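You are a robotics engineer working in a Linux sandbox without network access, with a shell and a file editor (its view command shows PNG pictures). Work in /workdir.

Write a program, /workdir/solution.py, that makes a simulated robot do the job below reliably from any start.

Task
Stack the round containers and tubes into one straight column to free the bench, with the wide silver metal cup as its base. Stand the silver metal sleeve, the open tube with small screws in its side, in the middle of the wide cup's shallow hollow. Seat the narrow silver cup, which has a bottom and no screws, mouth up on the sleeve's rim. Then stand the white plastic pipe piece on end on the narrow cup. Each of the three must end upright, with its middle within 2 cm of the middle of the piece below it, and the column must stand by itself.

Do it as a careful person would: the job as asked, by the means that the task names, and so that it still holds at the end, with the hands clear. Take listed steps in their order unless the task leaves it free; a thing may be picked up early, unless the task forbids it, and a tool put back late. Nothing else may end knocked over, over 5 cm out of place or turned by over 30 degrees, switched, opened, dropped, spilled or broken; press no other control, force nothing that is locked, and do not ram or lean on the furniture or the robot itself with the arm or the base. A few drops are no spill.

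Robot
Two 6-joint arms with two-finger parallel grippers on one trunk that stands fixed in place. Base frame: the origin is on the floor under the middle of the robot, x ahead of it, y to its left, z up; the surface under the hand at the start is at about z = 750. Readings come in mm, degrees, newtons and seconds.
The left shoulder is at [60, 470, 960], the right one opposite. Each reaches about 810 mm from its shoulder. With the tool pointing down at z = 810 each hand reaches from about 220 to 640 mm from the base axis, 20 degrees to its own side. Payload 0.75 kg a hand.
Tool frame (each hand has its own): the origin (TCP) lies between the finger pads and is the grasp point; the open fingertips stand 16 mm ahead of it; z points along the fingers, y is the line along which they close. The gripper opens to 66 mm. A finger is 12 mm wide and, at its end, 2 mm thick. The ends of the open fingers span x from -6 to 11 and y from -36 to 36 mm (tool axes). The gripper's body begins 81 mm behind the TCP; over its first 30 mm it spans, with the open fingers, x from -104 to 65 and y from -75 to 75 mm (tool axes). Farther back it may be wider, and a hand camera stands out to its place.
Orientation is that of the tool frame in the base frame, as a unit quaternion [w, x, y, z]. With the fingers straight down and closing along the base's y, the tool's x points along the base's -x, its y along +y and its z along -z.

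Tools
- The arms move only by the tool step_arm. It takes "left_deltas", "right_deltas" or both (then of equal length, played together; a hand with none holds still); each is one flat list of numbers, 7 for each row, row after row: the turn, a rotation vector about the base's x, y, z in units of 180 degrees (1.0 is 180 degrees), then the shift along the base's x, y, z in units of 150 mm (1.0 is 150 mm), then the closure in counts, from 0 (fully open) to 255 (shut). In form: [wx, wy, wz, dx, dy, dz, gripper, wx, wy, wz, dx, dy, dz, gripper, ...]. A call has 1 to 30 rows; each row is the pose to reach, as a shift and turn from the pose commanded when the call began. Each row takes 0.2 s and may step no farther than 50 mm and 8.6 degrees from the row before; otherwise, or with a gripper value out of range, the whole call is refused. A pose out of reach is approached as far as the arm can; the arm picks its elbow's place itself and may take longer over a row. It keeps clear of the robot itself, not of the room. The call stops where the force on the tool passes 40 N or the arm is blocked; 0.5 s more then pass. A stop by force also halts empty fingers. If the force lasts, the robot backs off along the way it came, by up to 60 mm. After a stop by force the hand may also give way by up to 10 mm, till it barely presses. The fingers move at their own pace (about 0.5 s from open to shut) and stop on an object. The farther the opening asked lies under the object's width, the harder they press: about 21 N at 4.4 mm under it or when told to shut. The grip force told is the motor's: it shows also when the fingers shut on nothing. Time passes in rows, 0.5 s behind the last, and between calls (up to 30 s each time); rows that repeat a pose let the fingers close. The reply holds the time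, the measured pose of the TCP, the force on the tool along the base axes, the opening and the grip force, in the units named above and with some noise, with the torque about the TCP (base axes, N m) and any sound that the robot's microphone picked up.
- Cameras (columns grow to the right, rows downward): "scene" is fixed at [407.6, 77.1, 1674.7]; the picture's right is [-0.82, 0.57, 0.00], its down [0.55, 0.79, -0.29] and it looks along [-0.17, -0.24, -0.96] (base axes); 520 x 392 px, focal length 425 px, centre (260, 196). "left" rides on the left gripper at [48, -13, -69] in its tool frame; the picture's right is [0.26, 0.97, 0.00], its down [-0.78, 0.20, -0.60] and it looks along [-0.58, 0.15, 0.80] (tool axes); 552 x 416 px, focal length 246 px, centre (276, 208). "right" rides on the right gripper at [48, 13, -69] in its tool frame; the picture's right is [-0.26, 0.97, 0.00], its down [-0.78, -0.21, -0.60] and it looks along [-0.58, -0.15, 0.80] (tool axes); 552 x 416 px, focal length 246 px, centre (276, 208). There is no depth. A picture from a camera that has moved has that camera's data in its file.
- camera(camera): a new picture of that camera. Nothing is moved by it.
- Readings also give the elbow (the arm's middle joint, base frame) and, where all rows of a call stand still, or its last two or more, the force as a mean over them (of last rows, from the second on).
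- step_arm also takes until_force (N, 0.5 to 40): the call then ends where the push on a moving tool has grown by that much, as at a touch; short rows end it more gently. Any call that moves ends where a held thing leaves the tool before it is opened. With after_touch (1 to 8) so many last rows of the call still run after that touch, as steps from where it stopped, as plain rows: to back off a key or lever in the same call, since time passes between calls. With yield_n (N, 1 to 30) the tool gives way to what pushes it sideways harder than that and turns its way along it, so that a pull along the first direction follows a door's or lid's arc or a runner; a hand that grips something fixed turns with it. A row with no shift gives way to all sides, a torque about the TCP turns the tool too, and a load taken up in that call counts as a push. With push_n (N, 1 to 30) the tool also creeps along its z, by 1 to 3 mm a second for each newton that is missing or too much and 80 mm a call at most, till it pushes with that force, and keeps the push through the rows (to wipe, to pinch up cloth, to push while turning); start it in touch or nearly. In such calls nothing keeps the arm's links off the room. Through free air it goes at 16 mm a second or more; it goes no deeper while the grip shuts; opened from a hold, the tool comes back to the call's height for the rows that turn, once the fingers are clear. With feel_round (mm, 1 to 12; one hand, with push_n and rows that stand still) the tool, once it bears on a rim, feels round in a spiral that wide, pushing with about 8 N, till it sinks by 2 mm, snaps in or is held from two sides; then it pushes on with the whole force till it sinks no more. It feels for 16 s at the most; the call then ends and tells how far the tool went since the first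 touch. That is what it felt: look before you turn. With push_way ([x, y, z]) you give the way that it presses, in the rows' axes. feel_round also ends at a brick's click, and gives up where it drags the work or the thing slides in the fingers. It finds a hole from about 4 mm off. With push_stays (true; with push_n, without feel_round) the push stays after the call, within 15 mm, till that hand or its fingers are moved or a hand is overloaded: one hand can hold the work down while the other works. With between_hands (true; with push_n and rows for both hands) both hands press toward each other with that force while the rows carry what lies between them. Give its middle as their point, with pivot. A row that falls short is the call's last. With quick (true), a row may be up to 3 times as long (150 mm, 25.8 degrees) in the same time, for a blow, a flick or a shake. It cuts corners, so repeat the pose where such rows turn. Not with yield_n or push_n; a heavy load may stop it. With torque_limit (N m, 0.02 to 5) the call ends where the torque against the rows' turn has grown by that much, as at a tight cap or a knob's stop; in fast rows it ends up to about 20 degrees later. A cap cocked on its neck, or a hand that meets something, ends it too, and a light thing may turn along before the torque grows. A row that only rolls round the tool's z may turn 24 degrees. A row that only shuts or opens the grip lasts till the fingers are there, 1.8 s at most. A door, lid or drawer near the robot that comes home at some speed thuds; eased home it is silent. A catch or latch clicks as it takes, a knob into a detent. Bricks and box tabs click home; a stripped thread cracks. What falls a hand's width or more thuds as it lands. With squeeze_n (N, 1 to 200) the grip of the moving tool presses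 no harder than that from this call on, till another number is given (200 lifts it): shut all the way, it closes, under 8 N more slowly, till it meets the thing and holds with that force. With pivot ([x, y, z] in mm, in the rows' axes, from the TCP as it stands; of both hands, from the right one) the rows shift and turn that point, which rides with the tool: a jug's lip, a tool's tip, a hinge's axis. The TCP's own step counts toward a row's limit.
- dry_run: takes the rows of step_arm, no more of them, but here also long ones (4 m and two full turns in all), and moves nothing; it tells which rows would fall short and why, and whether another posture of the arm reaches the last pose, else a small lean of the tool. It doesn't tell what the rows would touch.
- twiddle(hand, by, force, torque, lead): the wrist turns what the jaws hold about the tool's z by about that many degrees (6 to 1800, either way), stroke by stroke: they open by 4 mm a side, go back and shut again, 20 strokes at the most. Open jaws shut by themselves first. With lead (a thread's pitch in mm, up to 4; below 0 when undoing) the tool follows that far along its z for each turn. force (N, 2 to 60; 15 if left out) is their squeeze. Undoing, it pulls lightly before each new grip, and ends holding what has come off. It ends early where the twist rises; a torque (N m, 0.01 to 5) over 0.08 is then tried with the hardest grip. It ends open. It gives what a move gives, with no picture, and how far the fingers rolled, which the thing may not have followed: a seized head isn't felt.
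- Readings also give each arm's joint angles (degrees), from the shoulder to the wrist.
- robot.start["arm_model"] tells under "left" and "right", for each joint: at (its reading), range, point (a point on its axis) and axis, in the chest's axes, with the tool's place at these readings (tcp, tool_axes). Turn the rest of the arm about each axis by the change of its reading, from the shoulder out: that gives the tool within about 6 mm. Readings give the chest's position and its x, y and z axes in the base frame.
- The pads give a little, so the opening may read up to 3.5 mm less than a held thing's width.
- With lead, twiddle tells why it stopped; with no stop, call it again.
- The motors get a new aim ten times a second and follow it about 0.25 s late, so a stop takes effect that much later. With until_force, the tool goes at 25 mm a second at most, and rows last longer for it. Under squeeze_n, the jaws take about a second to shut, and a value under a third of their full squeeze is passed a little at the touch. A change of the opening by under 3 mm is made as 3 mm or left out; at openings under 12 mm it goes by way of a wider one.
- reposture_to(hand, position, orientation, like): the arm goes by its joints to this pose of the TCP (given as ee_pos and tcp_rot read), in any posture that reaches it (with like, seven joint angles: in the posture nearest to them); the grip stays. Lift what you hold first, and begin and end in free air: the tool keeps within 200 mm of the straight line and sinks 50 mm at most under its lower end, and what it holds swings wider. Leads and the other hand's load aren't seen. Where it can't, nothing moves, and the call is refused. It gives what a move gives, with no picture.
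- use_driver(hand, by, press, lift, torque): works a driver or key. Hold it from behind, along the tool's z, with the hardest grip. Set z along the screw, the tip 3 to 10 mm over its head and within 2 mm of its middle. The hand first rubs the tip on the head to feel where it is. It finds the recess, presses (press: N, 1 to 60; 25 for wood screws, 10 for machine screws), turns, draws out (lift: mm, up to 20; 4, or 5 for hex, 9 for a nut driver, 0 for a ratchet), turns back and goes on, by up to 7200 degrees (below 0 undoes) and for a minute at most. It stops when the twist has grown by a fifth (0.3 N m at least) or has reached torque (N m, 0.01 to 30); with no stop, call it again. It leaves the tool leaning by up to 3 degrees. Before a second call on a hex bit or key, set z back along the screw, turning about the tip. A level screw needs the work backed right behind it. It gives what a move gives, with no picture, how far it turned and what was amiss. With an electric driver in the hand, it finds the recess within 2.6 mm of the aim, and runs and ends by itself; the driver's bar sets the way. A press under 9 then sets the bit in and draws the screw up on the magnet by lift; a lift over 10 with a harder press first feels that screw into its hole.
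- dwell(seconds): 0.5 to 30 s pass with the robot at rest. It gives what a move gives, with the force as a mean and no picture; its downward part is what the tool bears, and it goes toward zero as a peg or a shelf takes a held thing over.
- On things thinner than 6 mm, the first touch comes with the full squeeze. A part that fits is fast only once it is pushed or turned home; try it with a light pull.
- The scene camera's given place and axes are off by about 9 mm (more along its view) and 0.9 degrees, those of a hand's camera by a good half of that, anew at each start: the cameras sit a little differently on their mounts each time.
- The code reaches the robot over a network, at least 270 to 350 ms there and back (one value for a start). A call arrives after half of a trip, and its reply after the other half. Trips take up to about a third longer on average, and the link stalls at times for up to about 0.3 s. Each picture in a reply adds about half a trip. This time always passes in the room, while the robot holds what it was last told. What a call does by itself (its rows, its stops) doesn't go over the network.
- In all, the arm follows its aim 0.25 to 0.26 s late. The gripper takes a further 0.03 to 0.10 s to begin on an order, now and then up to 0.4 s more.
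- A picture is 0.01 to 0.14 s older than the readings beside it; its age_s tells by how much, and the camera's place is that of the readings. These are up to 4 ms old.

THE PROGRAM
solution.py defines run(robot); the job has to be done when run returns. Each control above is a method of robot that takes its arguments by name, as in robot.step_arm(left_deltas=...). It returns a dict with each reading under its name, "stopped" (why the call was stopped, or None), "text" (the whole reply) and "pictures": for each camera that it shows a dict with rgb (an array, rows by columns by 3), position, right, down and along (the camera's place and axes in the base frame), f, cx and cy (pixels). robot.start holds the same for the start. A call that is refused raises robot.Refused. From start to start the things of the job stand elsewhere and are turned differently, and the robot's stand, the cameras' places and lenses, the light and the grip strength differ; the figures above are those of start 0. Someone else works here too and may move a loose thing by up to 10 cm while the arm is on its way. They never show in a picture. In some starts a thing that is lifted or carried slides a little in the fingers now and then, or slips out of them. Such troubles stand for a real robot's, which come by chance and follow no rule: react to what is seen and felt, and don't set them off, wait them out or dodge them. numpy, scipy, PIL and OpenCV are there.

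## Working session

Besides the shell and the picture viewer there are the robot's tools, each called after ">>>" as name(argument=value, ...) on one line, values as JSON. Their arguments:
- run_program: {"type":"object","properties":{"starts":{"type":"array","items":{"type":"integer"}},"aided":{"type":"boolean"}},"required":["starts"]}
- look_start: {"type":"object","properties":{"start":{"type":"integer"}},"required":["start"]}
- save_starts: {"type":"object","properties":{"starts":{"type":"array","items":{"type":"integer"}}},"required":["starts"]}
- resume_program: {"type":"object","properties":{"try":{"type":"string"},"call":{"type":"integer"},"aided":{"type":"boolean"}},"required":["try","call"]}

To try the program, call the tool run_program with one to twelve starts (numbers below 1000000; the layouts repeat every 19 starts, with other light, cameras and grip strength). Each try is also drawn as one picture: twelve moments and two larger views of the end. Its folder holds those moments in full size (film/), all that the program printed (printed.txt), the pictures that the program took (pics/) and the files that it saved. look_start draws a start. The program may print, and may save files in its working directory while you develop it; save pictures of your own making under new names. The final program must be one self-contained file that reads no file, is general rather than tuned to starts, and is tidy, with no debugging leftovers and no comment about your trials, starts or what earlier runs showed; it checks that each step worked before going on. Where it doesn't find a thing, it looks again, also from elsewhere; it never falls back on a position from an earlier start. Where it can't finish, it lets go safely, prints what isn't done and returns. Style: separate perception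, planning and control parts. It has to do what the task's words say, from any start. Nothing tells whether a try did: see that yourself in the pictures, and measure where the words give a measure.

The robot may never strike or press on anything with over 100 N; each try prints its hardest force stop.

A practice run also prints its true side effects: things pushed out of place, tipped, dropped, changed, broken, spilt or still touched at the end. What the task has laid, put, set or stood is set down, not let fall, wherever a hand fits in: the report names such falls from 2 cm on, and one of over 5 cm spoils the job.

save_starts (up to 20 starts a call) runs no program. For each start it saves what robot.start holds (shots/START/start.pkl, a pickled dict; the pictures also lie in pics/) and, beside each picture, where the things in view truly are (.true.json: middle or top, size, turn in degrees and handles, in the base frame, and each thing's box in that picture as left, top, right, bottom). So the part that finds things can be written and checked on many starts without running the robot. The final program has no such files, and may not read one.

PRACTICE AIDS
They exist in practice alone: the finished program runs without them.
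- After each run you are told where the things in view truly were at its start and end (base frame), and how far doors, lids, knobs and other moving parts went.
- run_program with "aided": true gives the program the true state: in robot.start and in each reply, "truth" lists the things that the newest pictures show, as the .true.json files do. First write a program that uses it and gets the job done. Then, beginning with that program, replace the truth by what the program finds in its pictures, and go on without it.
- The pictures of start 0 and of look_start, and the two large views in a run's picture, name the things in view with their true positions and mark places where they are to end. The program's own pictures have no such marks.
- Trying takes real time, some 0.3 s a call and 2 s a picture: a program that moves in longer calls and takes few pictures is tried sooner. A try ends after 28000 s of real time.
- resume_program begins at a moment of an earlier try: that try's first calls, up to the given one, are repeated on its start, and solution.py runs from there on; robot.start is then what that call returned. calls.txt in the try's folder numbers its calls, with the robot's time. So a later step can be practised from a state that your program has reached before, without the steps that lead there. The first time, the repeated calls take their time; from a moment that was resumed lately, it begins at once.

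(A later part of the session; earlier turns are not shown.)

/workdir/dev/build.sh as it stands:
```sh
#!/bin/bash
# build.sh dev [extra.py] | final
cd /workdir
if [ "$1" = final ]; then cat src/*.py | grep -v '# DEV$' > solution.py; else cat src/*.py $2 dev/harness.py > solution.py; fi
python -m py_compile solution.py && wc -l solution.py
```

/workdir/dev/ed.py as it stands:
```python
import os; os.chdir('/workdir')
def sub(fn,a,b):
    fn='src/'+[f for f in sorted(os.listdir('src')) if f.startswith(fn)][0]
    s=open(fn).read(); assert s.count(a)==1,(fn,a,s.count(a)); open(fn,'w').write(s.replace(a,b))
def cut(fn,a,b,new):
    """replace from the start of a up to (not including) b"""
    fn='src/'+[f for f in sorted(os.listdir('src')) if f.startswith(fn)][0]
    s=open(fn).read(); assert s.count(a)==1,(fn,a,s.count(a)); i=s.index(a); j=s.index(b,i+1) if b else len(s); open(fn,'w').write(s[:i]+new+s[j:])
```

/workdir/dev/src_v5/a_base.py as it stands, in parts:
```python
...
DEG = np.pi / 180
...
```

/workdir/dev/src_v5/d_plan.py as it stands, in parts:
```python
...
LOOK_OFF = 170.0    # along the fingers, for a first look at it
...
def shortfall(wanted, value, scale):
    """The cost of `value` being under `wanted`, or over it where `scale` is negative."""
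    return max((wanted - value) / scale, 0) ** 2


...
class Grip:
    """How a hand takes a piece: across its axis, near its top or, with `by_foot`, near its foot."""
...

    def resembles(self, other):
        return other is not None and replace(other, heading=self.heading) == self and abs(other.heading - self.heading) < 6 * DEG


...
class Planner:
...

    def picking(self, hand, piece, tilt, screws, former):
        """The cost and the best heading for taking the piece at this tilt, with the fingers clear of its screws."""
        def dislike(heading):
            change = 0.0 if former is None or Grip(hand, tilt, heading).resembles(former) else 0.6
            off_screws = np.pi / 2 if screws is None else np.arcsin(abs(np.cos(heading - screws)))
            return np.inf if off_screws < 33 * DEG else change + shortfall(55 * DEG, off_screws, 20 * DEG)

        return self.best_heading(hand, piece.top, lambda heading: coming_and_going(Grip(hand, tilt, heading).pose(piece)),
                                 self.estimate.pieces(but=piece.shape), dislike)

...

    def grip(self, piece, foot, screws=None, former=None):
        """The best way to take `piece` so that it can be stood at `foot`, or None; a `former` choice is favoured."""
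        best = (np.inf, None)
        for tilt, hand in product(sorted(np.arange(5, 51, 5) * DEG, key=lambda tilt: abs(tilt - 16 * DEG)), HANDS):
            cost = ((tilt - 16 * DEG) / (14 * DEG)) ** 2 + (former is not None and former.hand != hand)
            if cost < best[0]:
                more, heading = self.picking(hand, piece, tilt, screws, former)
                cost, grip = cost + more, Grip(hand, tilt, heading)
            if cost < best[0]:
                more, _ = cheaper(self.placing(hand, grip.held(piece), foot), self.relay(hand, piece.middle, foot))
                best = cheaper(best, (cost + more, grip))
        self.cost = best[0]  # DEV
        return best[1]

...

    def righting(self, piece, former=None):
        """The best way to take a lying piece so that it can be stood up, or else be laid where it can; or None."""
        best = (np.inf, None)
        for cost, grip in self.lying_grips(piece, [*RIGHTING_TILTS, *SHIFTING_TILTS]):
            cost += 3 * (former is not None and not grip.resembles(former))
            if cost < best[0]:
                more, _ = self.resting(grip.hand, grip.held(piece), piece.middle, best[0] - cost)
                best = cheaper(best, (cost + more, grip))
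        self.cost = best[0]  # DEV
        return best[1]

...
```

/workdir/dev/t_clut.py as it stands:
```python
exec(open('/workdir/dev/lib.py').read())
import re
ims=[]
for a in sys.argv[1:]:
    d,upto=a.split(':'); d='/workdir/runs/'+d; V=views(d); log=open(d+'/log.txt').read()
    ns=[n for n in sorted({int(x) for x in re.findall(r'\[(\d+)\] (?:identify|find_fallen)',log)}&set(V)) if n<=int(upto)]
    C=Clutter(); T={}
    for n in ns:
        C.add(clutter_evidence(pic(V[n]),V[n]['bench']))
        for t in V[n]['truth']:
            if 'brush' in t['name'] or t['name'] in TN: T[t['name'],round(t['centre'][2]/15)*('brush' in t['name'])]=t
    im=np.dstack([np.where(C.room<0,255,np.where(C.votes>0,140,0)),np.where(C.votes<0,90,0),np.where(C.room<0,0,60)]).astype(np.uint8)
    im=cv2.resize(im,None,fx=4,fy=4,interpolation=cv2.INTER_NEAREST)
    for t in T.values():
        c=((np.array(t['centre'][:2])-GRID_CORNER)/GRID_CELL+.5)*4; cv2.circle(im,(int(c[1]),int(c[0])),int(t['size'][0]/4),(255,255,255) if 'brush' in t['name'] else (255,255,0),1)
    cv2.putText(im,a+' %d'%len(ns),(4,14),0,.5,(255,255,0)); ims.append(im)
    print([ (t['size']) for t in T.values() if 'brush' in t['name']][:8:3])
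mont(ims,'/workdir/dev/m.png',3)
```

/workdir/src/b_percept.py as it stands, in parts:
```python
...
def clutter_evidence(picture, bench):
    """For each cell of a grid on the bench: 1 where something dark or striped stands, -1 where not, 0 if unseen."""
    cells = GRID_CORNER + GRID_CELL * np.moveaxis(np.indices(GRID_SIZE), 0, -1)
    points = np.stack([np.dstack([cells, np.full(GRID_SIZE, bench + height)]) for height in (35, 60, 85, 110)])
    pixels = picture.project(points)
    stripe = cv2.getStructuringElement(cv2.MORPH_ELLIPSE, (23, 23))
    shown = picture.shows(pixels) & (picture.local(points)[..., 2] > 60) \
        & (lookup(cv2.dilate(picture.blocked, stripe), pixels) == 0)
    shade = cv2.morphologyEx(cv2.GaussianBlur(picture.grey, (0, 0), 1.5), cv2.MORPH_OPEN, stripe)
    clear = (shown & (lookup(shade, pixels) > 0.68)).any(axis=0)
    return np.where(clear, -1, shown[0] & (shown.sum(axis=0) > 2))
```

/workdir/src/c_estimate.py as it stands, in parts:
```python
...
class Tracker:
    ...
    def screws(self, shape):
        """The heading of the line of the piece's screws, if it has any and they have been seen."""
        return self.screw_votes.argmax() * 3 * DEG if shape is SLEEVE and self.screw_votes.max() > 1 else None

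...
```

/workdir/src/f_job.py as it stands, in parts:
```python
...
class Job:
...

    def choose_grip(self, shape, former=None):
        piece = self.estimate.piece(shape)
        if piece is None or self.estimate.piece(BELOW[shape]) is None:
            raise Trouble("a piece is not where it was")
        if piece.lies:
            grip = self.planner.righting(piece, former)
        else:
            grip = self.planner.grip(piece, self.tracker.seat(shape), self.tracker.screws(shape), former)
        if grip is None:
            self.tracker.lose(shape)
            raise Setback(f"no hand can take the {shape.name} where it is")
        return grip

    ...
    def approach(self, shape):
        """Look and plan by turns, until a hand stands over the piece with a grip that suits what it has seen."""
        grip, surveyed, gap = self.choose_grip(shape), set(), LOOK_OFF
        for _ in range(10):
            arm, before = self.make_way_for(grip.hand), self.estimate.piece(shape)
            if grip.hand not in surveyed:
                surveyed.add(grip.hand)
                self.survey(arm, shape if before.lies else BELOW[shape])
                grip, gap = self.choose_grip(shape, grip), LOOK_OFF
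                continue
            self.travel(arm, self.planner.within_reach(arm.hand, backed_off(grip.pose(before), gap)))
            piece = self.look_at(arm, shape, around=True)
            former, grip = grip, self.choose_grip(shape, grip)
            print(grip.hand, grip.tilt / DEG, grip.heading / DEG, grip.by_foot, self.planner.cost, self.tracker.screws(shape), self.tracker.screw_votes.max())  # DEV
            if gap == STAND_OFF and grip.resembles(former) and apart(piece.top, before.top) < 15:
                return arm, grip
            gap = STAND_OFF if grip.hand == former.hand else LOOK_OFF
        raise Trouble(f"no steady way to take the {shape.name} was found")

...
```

View /workdir/dev/m.png

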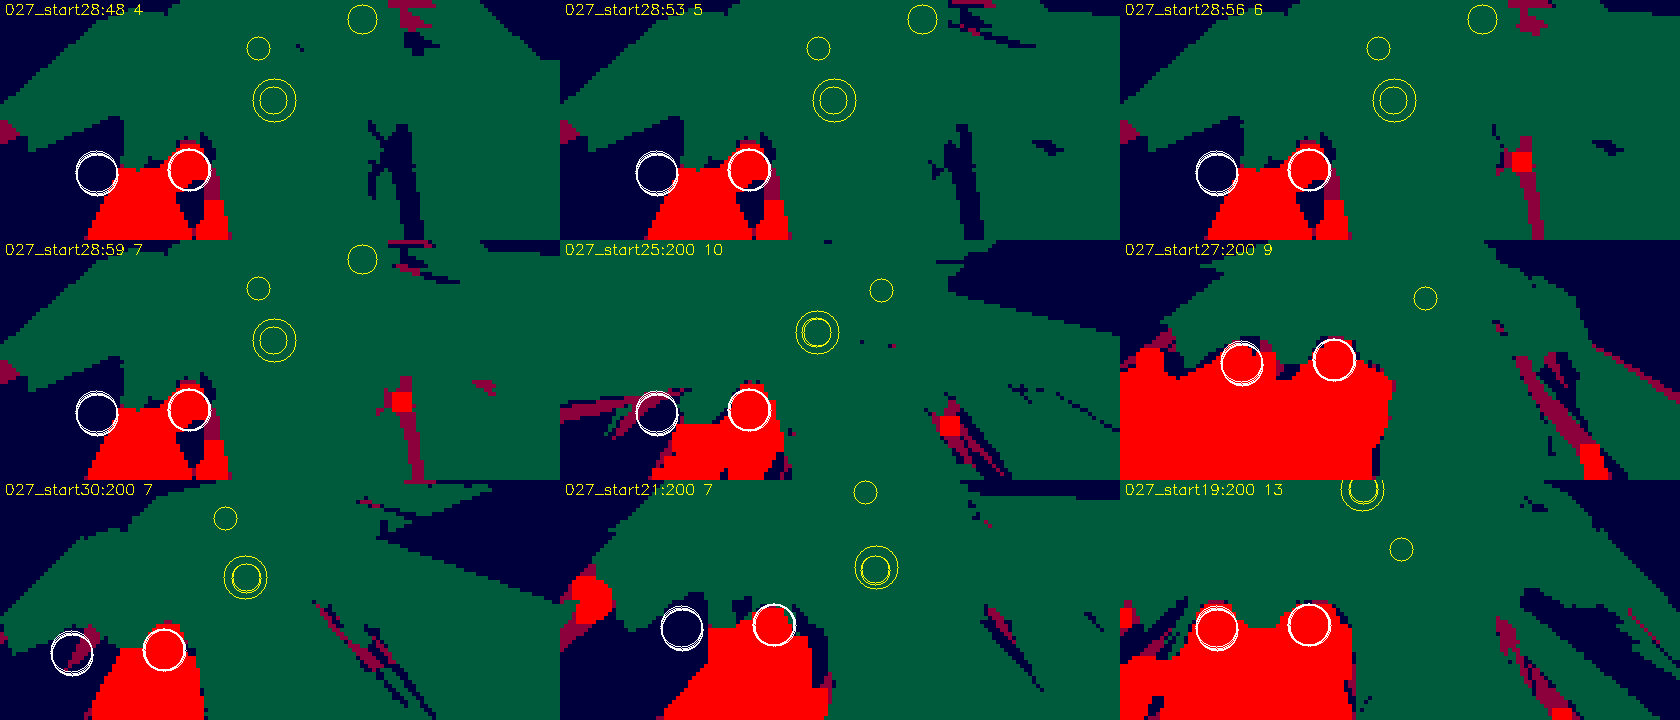

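```bash
cd /workdir; export OMP_NUM_THREADS=1; cat > /tmp/e2.py <<'EOF'
exec(open('/workdir/dev/ed.py').read())
sub('b','1 where something dark or striped stands, -1 where not, 0 if unseen.','1 where something dark or striped may stand, -2 where not, 0 if unseen.')
sub('b','np.where(clear, -1,','np.where(clear, -2,')
sub('d','''    def resembles(self, other):
        return other is not None and replace''','''    def resembles(self, other):
        return replace''')
sub('d','''    def picking(self, hand, piece, tilt, screws, former):
        """The cost and the best heading for taking the piece at this tilt, with the fingers clear of its screws."""
        def dislike(heading):
            change = 0.0 if former is None or Grip(hand, tilt, heading).resembles(former) else 0.6
            off_screws = np.pi / 2 if screws is None else np.arcsin(abs(np.cos(heading - screws)))
            return np.inf if off_screws < 33 * DEG else change + shortfall(55 * DEG, off_screws, 20 * DEG)
''','''    def picking(self, hand, piece, tilt, screws, bias):
        """The cost and the best heading for taking the piece at this tilt, with the fingers clear of its screws."""
        def dislike(heading):
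            off_screws = np.pi / 2 if screws is None else np.arcsin(abs(np.cos(heading - screws)))
            return np.inf if off_screws < 33 * DEG else bias(Grip(hand, tilt, heading)) + shortfall(55 * DEG, off_screws, 20 * DEG)
''')
sub('d','''    def grip(self, piece, foot, screws=None, former=None):
        """The best way to take `piece` so that it can be stood at `foot`, or None; a `former` choice is favoured."""''','''    def grip(self, piece, foot, screws, bias):
        """The best way to take `piece` so that it can be stood at `foot`, or None; `bias` adds to each grip's cost."""''')
sub('d',''' ** 2 + (former is not None and former.hand != hand)
''',''' ** 2
''')
sub('d','self.picking(hand, piece, tilt, screws, former)','self.picking(hand, piece, tilt, screws, bias)')
sub('d','def righting(self, piece, former=None):','def righting(self, piece, bias):')
sub('d','cost += 3 * (former is not None and not grip.resembles(former))','cost += 4 * bias(grip)')
sub('f','''    def choose_grip(self, shape, former=None):
        piece = self.estimate.piece(shape)
''','''    def choose_grip(self, shape, former=None, looks=0):
        """The best grip.  To give up the `former` one costs the more, the more `looks` have been spent."""
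        def bias(grip):
            change = 0.0 if former is None else 0.6 * (not grip.resembles(former)) + (grip.hand != former.hand)
            return change * 2 ** max(looks - 2, 0)

        piece = self.estimate.piece(shape)
''')
sub('f','self.planner.righting(piece, former)','self.planner.righting(piece, bias)')
sub('f','self.tracker.screws(shape), former)','self.tracker.screws(shape), bias)')
sub('f','''        for _ in range(10):
            arm, before''','''        for looks in range(10):
            arm, before''')
sub('f','grip, gap = self.choose_grip(shape, grip), LOOK_OFF','grip, gap = self.choose_grip(shape, grip, looks), LOOK_OFF')
sub('f','former, grip = grip, self.choose_grip(shape, grip)','former, grip = grip, self.choose_grip(shape, grip, looks)')
EOF
python /tmp/e2.py; python dev/t_clut.py 027_start28:56 027_start20:200 027_start22:200 027_start23:200 027_start25:200 027_start27:200 027_start30:200 027_start21:200 027_start19:200 027_start24:200 027_start26:200 027_start29:200 >/dev/null && echo ok; grep -n "Looking" runs/027_start28/log.txt | sed -n 3,14p; sed -n 160,176p runs/027_start28/log.txt | cut -c1-200;  grep -B12 "Looking" runs/027_start25/log.txt | cut -c1-200
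```

```text
ok
176:Looking again: the narrow cup is not where it was.
211:Looking again: no steady way to take the narrow cup was found.
249:Looking again: the narrow cup is not where it was.
285:Looking again: the narrow cup is not where it was.
320:Looking again: no steady way to take the narrow cup was found.
357:Looking again: no steady way to take the narrow cup was found.
394:Looking again: no steady way to take the narrow cup was found.
431:Looking again: no steady way to take the narrow cup was found.
468:Looking again: no steady way to take the narrow cup was found.
497:Looking again: the narrow cup is not where it was.
519:Looking again: the narrow cup is not where it was.
547:Looking again: the narrow cup is not where it was.
   [112] identify pipe piece d=361 [390.82 -54.92 822.8 ] [ 0.01 -0.01  1.  ] m0.96 b0.69 seen1.00 ('off', array([-2.71, -6.38, -1.69]))
      absorb narrow cup True [ 0.36 -0.33 -0.14] [-0.11 -0.38] chi2 1.1 -> [331.57 156.23 800.19]
      absorb pipe piece True [ 0.37 -1.07 -0.55] [0.83 0.84] chi2 3.8 -> [390.47 -53.72 823.2 ]
right 40.0 76.54154888874191 False 7.532505852620455 None 20.801105529736635
   [115] identify narrow cup d=244 [331.36 155.74 800.23] [-0. -0.  1.] m0.99 b0.74 seen1.00 ('off', array([-2.64, -4.2 , -1.77]))
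      absorb narrow cup True [-0.17 -0.56  0.03] [ 0.12 -0.01] chi2 0.5 -> [331.55 156.26 800.2 ]
left 35.0 -9.101477567627704 False 5.165294209890103 None 20.801105529736635
   [118] identify pipe piece d=359 [391.49 -54.29 823.63] [ 0.02 -0.02  1.  ] m0.93 b0.65 seen1.00 ('off', array([-2.15, -5.67, -0.86]))
   [118] identify narrow cup d=253 [337.76 155.94 793.33] [ 0.03 -0.01  1.  ] m0.64 b0.52 seen1.00 ('off', array([ 3.03, -3.71, -8.66]))
      absorb pipe piece True [ 0.97 -0.54  0.43] [0.95 0.97] chi2 6.8 -> [390.55 -53.8  823.23]
      absorb narrow cup False [ 6.22 -0.24 -7.08] [0.8  1.57] chi2 36.2 -> [331.51 156.3  800.23]
      absorb narrow cup False [-0.02  0.12 -7.08] [0.8  1.57] chi2 35.2 -> [337.76 155.94 800.23]
   [121] identify narrow cup d=328 [332.33 157.08 799.69] [-0.01  0.    1.  ] m0.96 b0.70 seen1.00 ('off', array([-1.45, -2.92, -2.31]))
   [121] identify pipe piece d=430 [392.61 -54.56 821.24] [ 0.02 -0.01  1.  ] m0.86 b0.59 seen1.00 ('off', array([-1.03, -6.07, -3.25]))
      absorb narrow cup True [-0.    0.   -0.54] [-0.   -0.48] chi2 0.7 -> [331.7  157.02 800.27]
      absorb pipe piece True [ 1.86 -0.8  -2.02] [0.75 1.02] chi2 3.0 -> [390.6  -53.91 823.2 ]
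Looking again: the narrow cup is not where it was.
      absorb sleeve True [-0.14 -0.54 -0.56] [0.02 0.28] chi2 0.3 -> [477.73 -48.21 846.39]
   [41] fit sleeve d=234 slack 55.3 top [476.71 -31.39 831.24] shift [ -1.02  16.82 -15.15] axis [ 6.18  0.94 56.95] m1.00 b0.89 seen1.00
      absorb sleeve True [ -0.09  17.57 -16.04] [-0.59  6.24] chi2 10.3 -> [479.02 -48.98 846.5 ]
   [43] identify pipe piece d=266 [393.81  66.16 835.5 ] [0.03 0.06 1.  ] m0.99 b0.70 seen0.72 ('off', array([ -3.26, -14.22,  11.09]))
   [43] identify narrow cup d=255 [483.02  49.59 808.32] [-0.01 -0.02  1.  ] m0.69 b0.53 seen1.00 ('off', array([ -0.67, -15.97,   6.32]))
      absorb pipe piece True [ -1.26 -10.05  11.91] [-3.64  1.65] chi2 10.4 -> [393.48  69.02 823.6 ]
      absorb narrow cup False [ -0.94 -11.47  -3.76] [ 3.24 -1.01] chi2 50.8 -> [484.09  65.67 800.6 ]
      absorb narrow cup False [ 0.11  4.67 -3.83] [ 3.25 -1.01] chi2 28.4 -> [483.02  49.59 800.6 ]
   [46] identify pipe piece d=337 [396.16  69.34 822.68] [-0.01 -0.01  1.  ] m1.02 b0.72 seen1.00 ('off', array([ 0.53, -8.42, -1.82]))
   [46] identify narrow cup d=331 [486.18  58.01 801.27] [-0.   -0.01  1.  ] m0.98 b0.74 seen1.00 ('off', array([ 2.27, -7.76, -0.73]))
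      absorb pipe piece True [ 2.65  0.24 -0.93] [ 0.36 -0.57] chi2 6.1 -> [390.46  71.73 823.84]
      absorb narrow cup True [-6.03 -0.24  0.75] [0.32 0.05] chi2 0.4 -> [480.18  57.06 800.87]
Looking again: the narrow cup is not where it was.
```

View /workdir/dev/m.png

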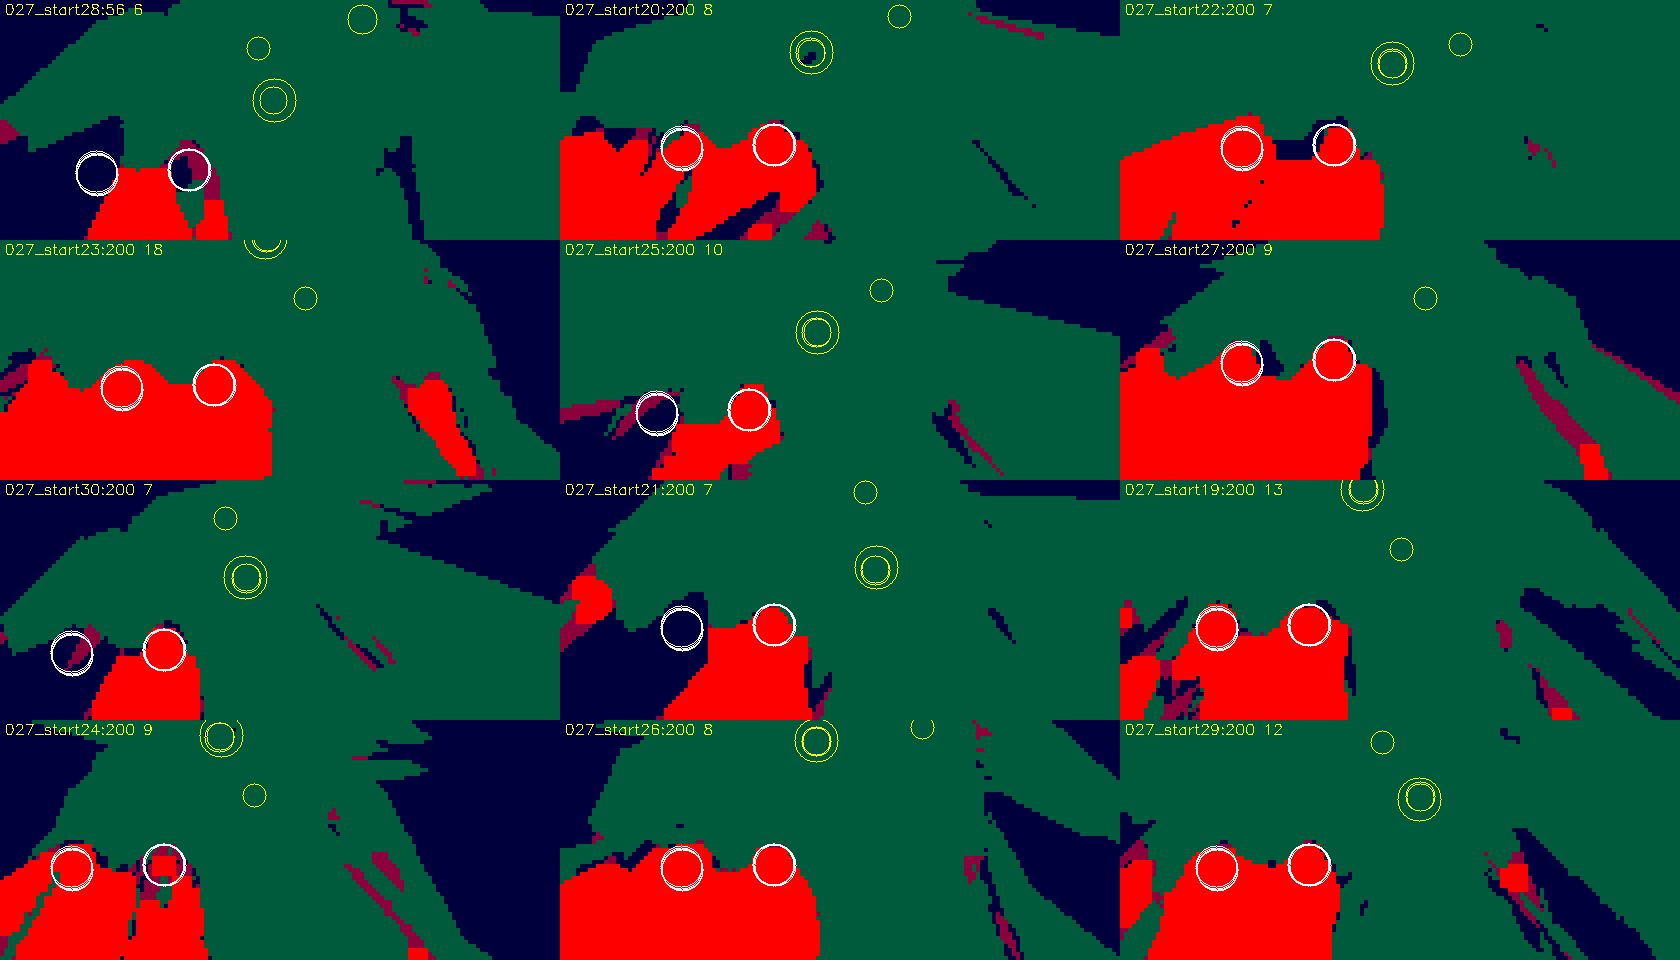

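```bash
cd /workdir; cat > /tmp/e3.py <<'EOF'
exec(open('/workdir/dev/ed.py').read())
sub('b','may stand, -2 where not','may stand, -1 where not')
sub('b','np.where(clear, -2,','np.where(clear, -1,')
EOF
python /tmp/e3.py; grep -n "\.grip(\|righting(" dev/t_*.py | cut -c1-160; dev/build.sh dev
```

```text
dev/t_mc.py:10:            g=P.grip(pc,K.seat(SLEEVE),sc); o=hand_outline(E.mount(g.hand).p)
dev/t_plan.py:29:        g=P.grip(pc,seat,scr if sh is SLEEVE else None)
dev/t_right.py:12:                g=P.righting(pc) or 1/0; out.append(f"{g.hand[0]}{g.tilt/DEG:.0f}{"f"*g.by_foot}:{P.cost:.0f}"); res.append(1)
2064 solution.py
```

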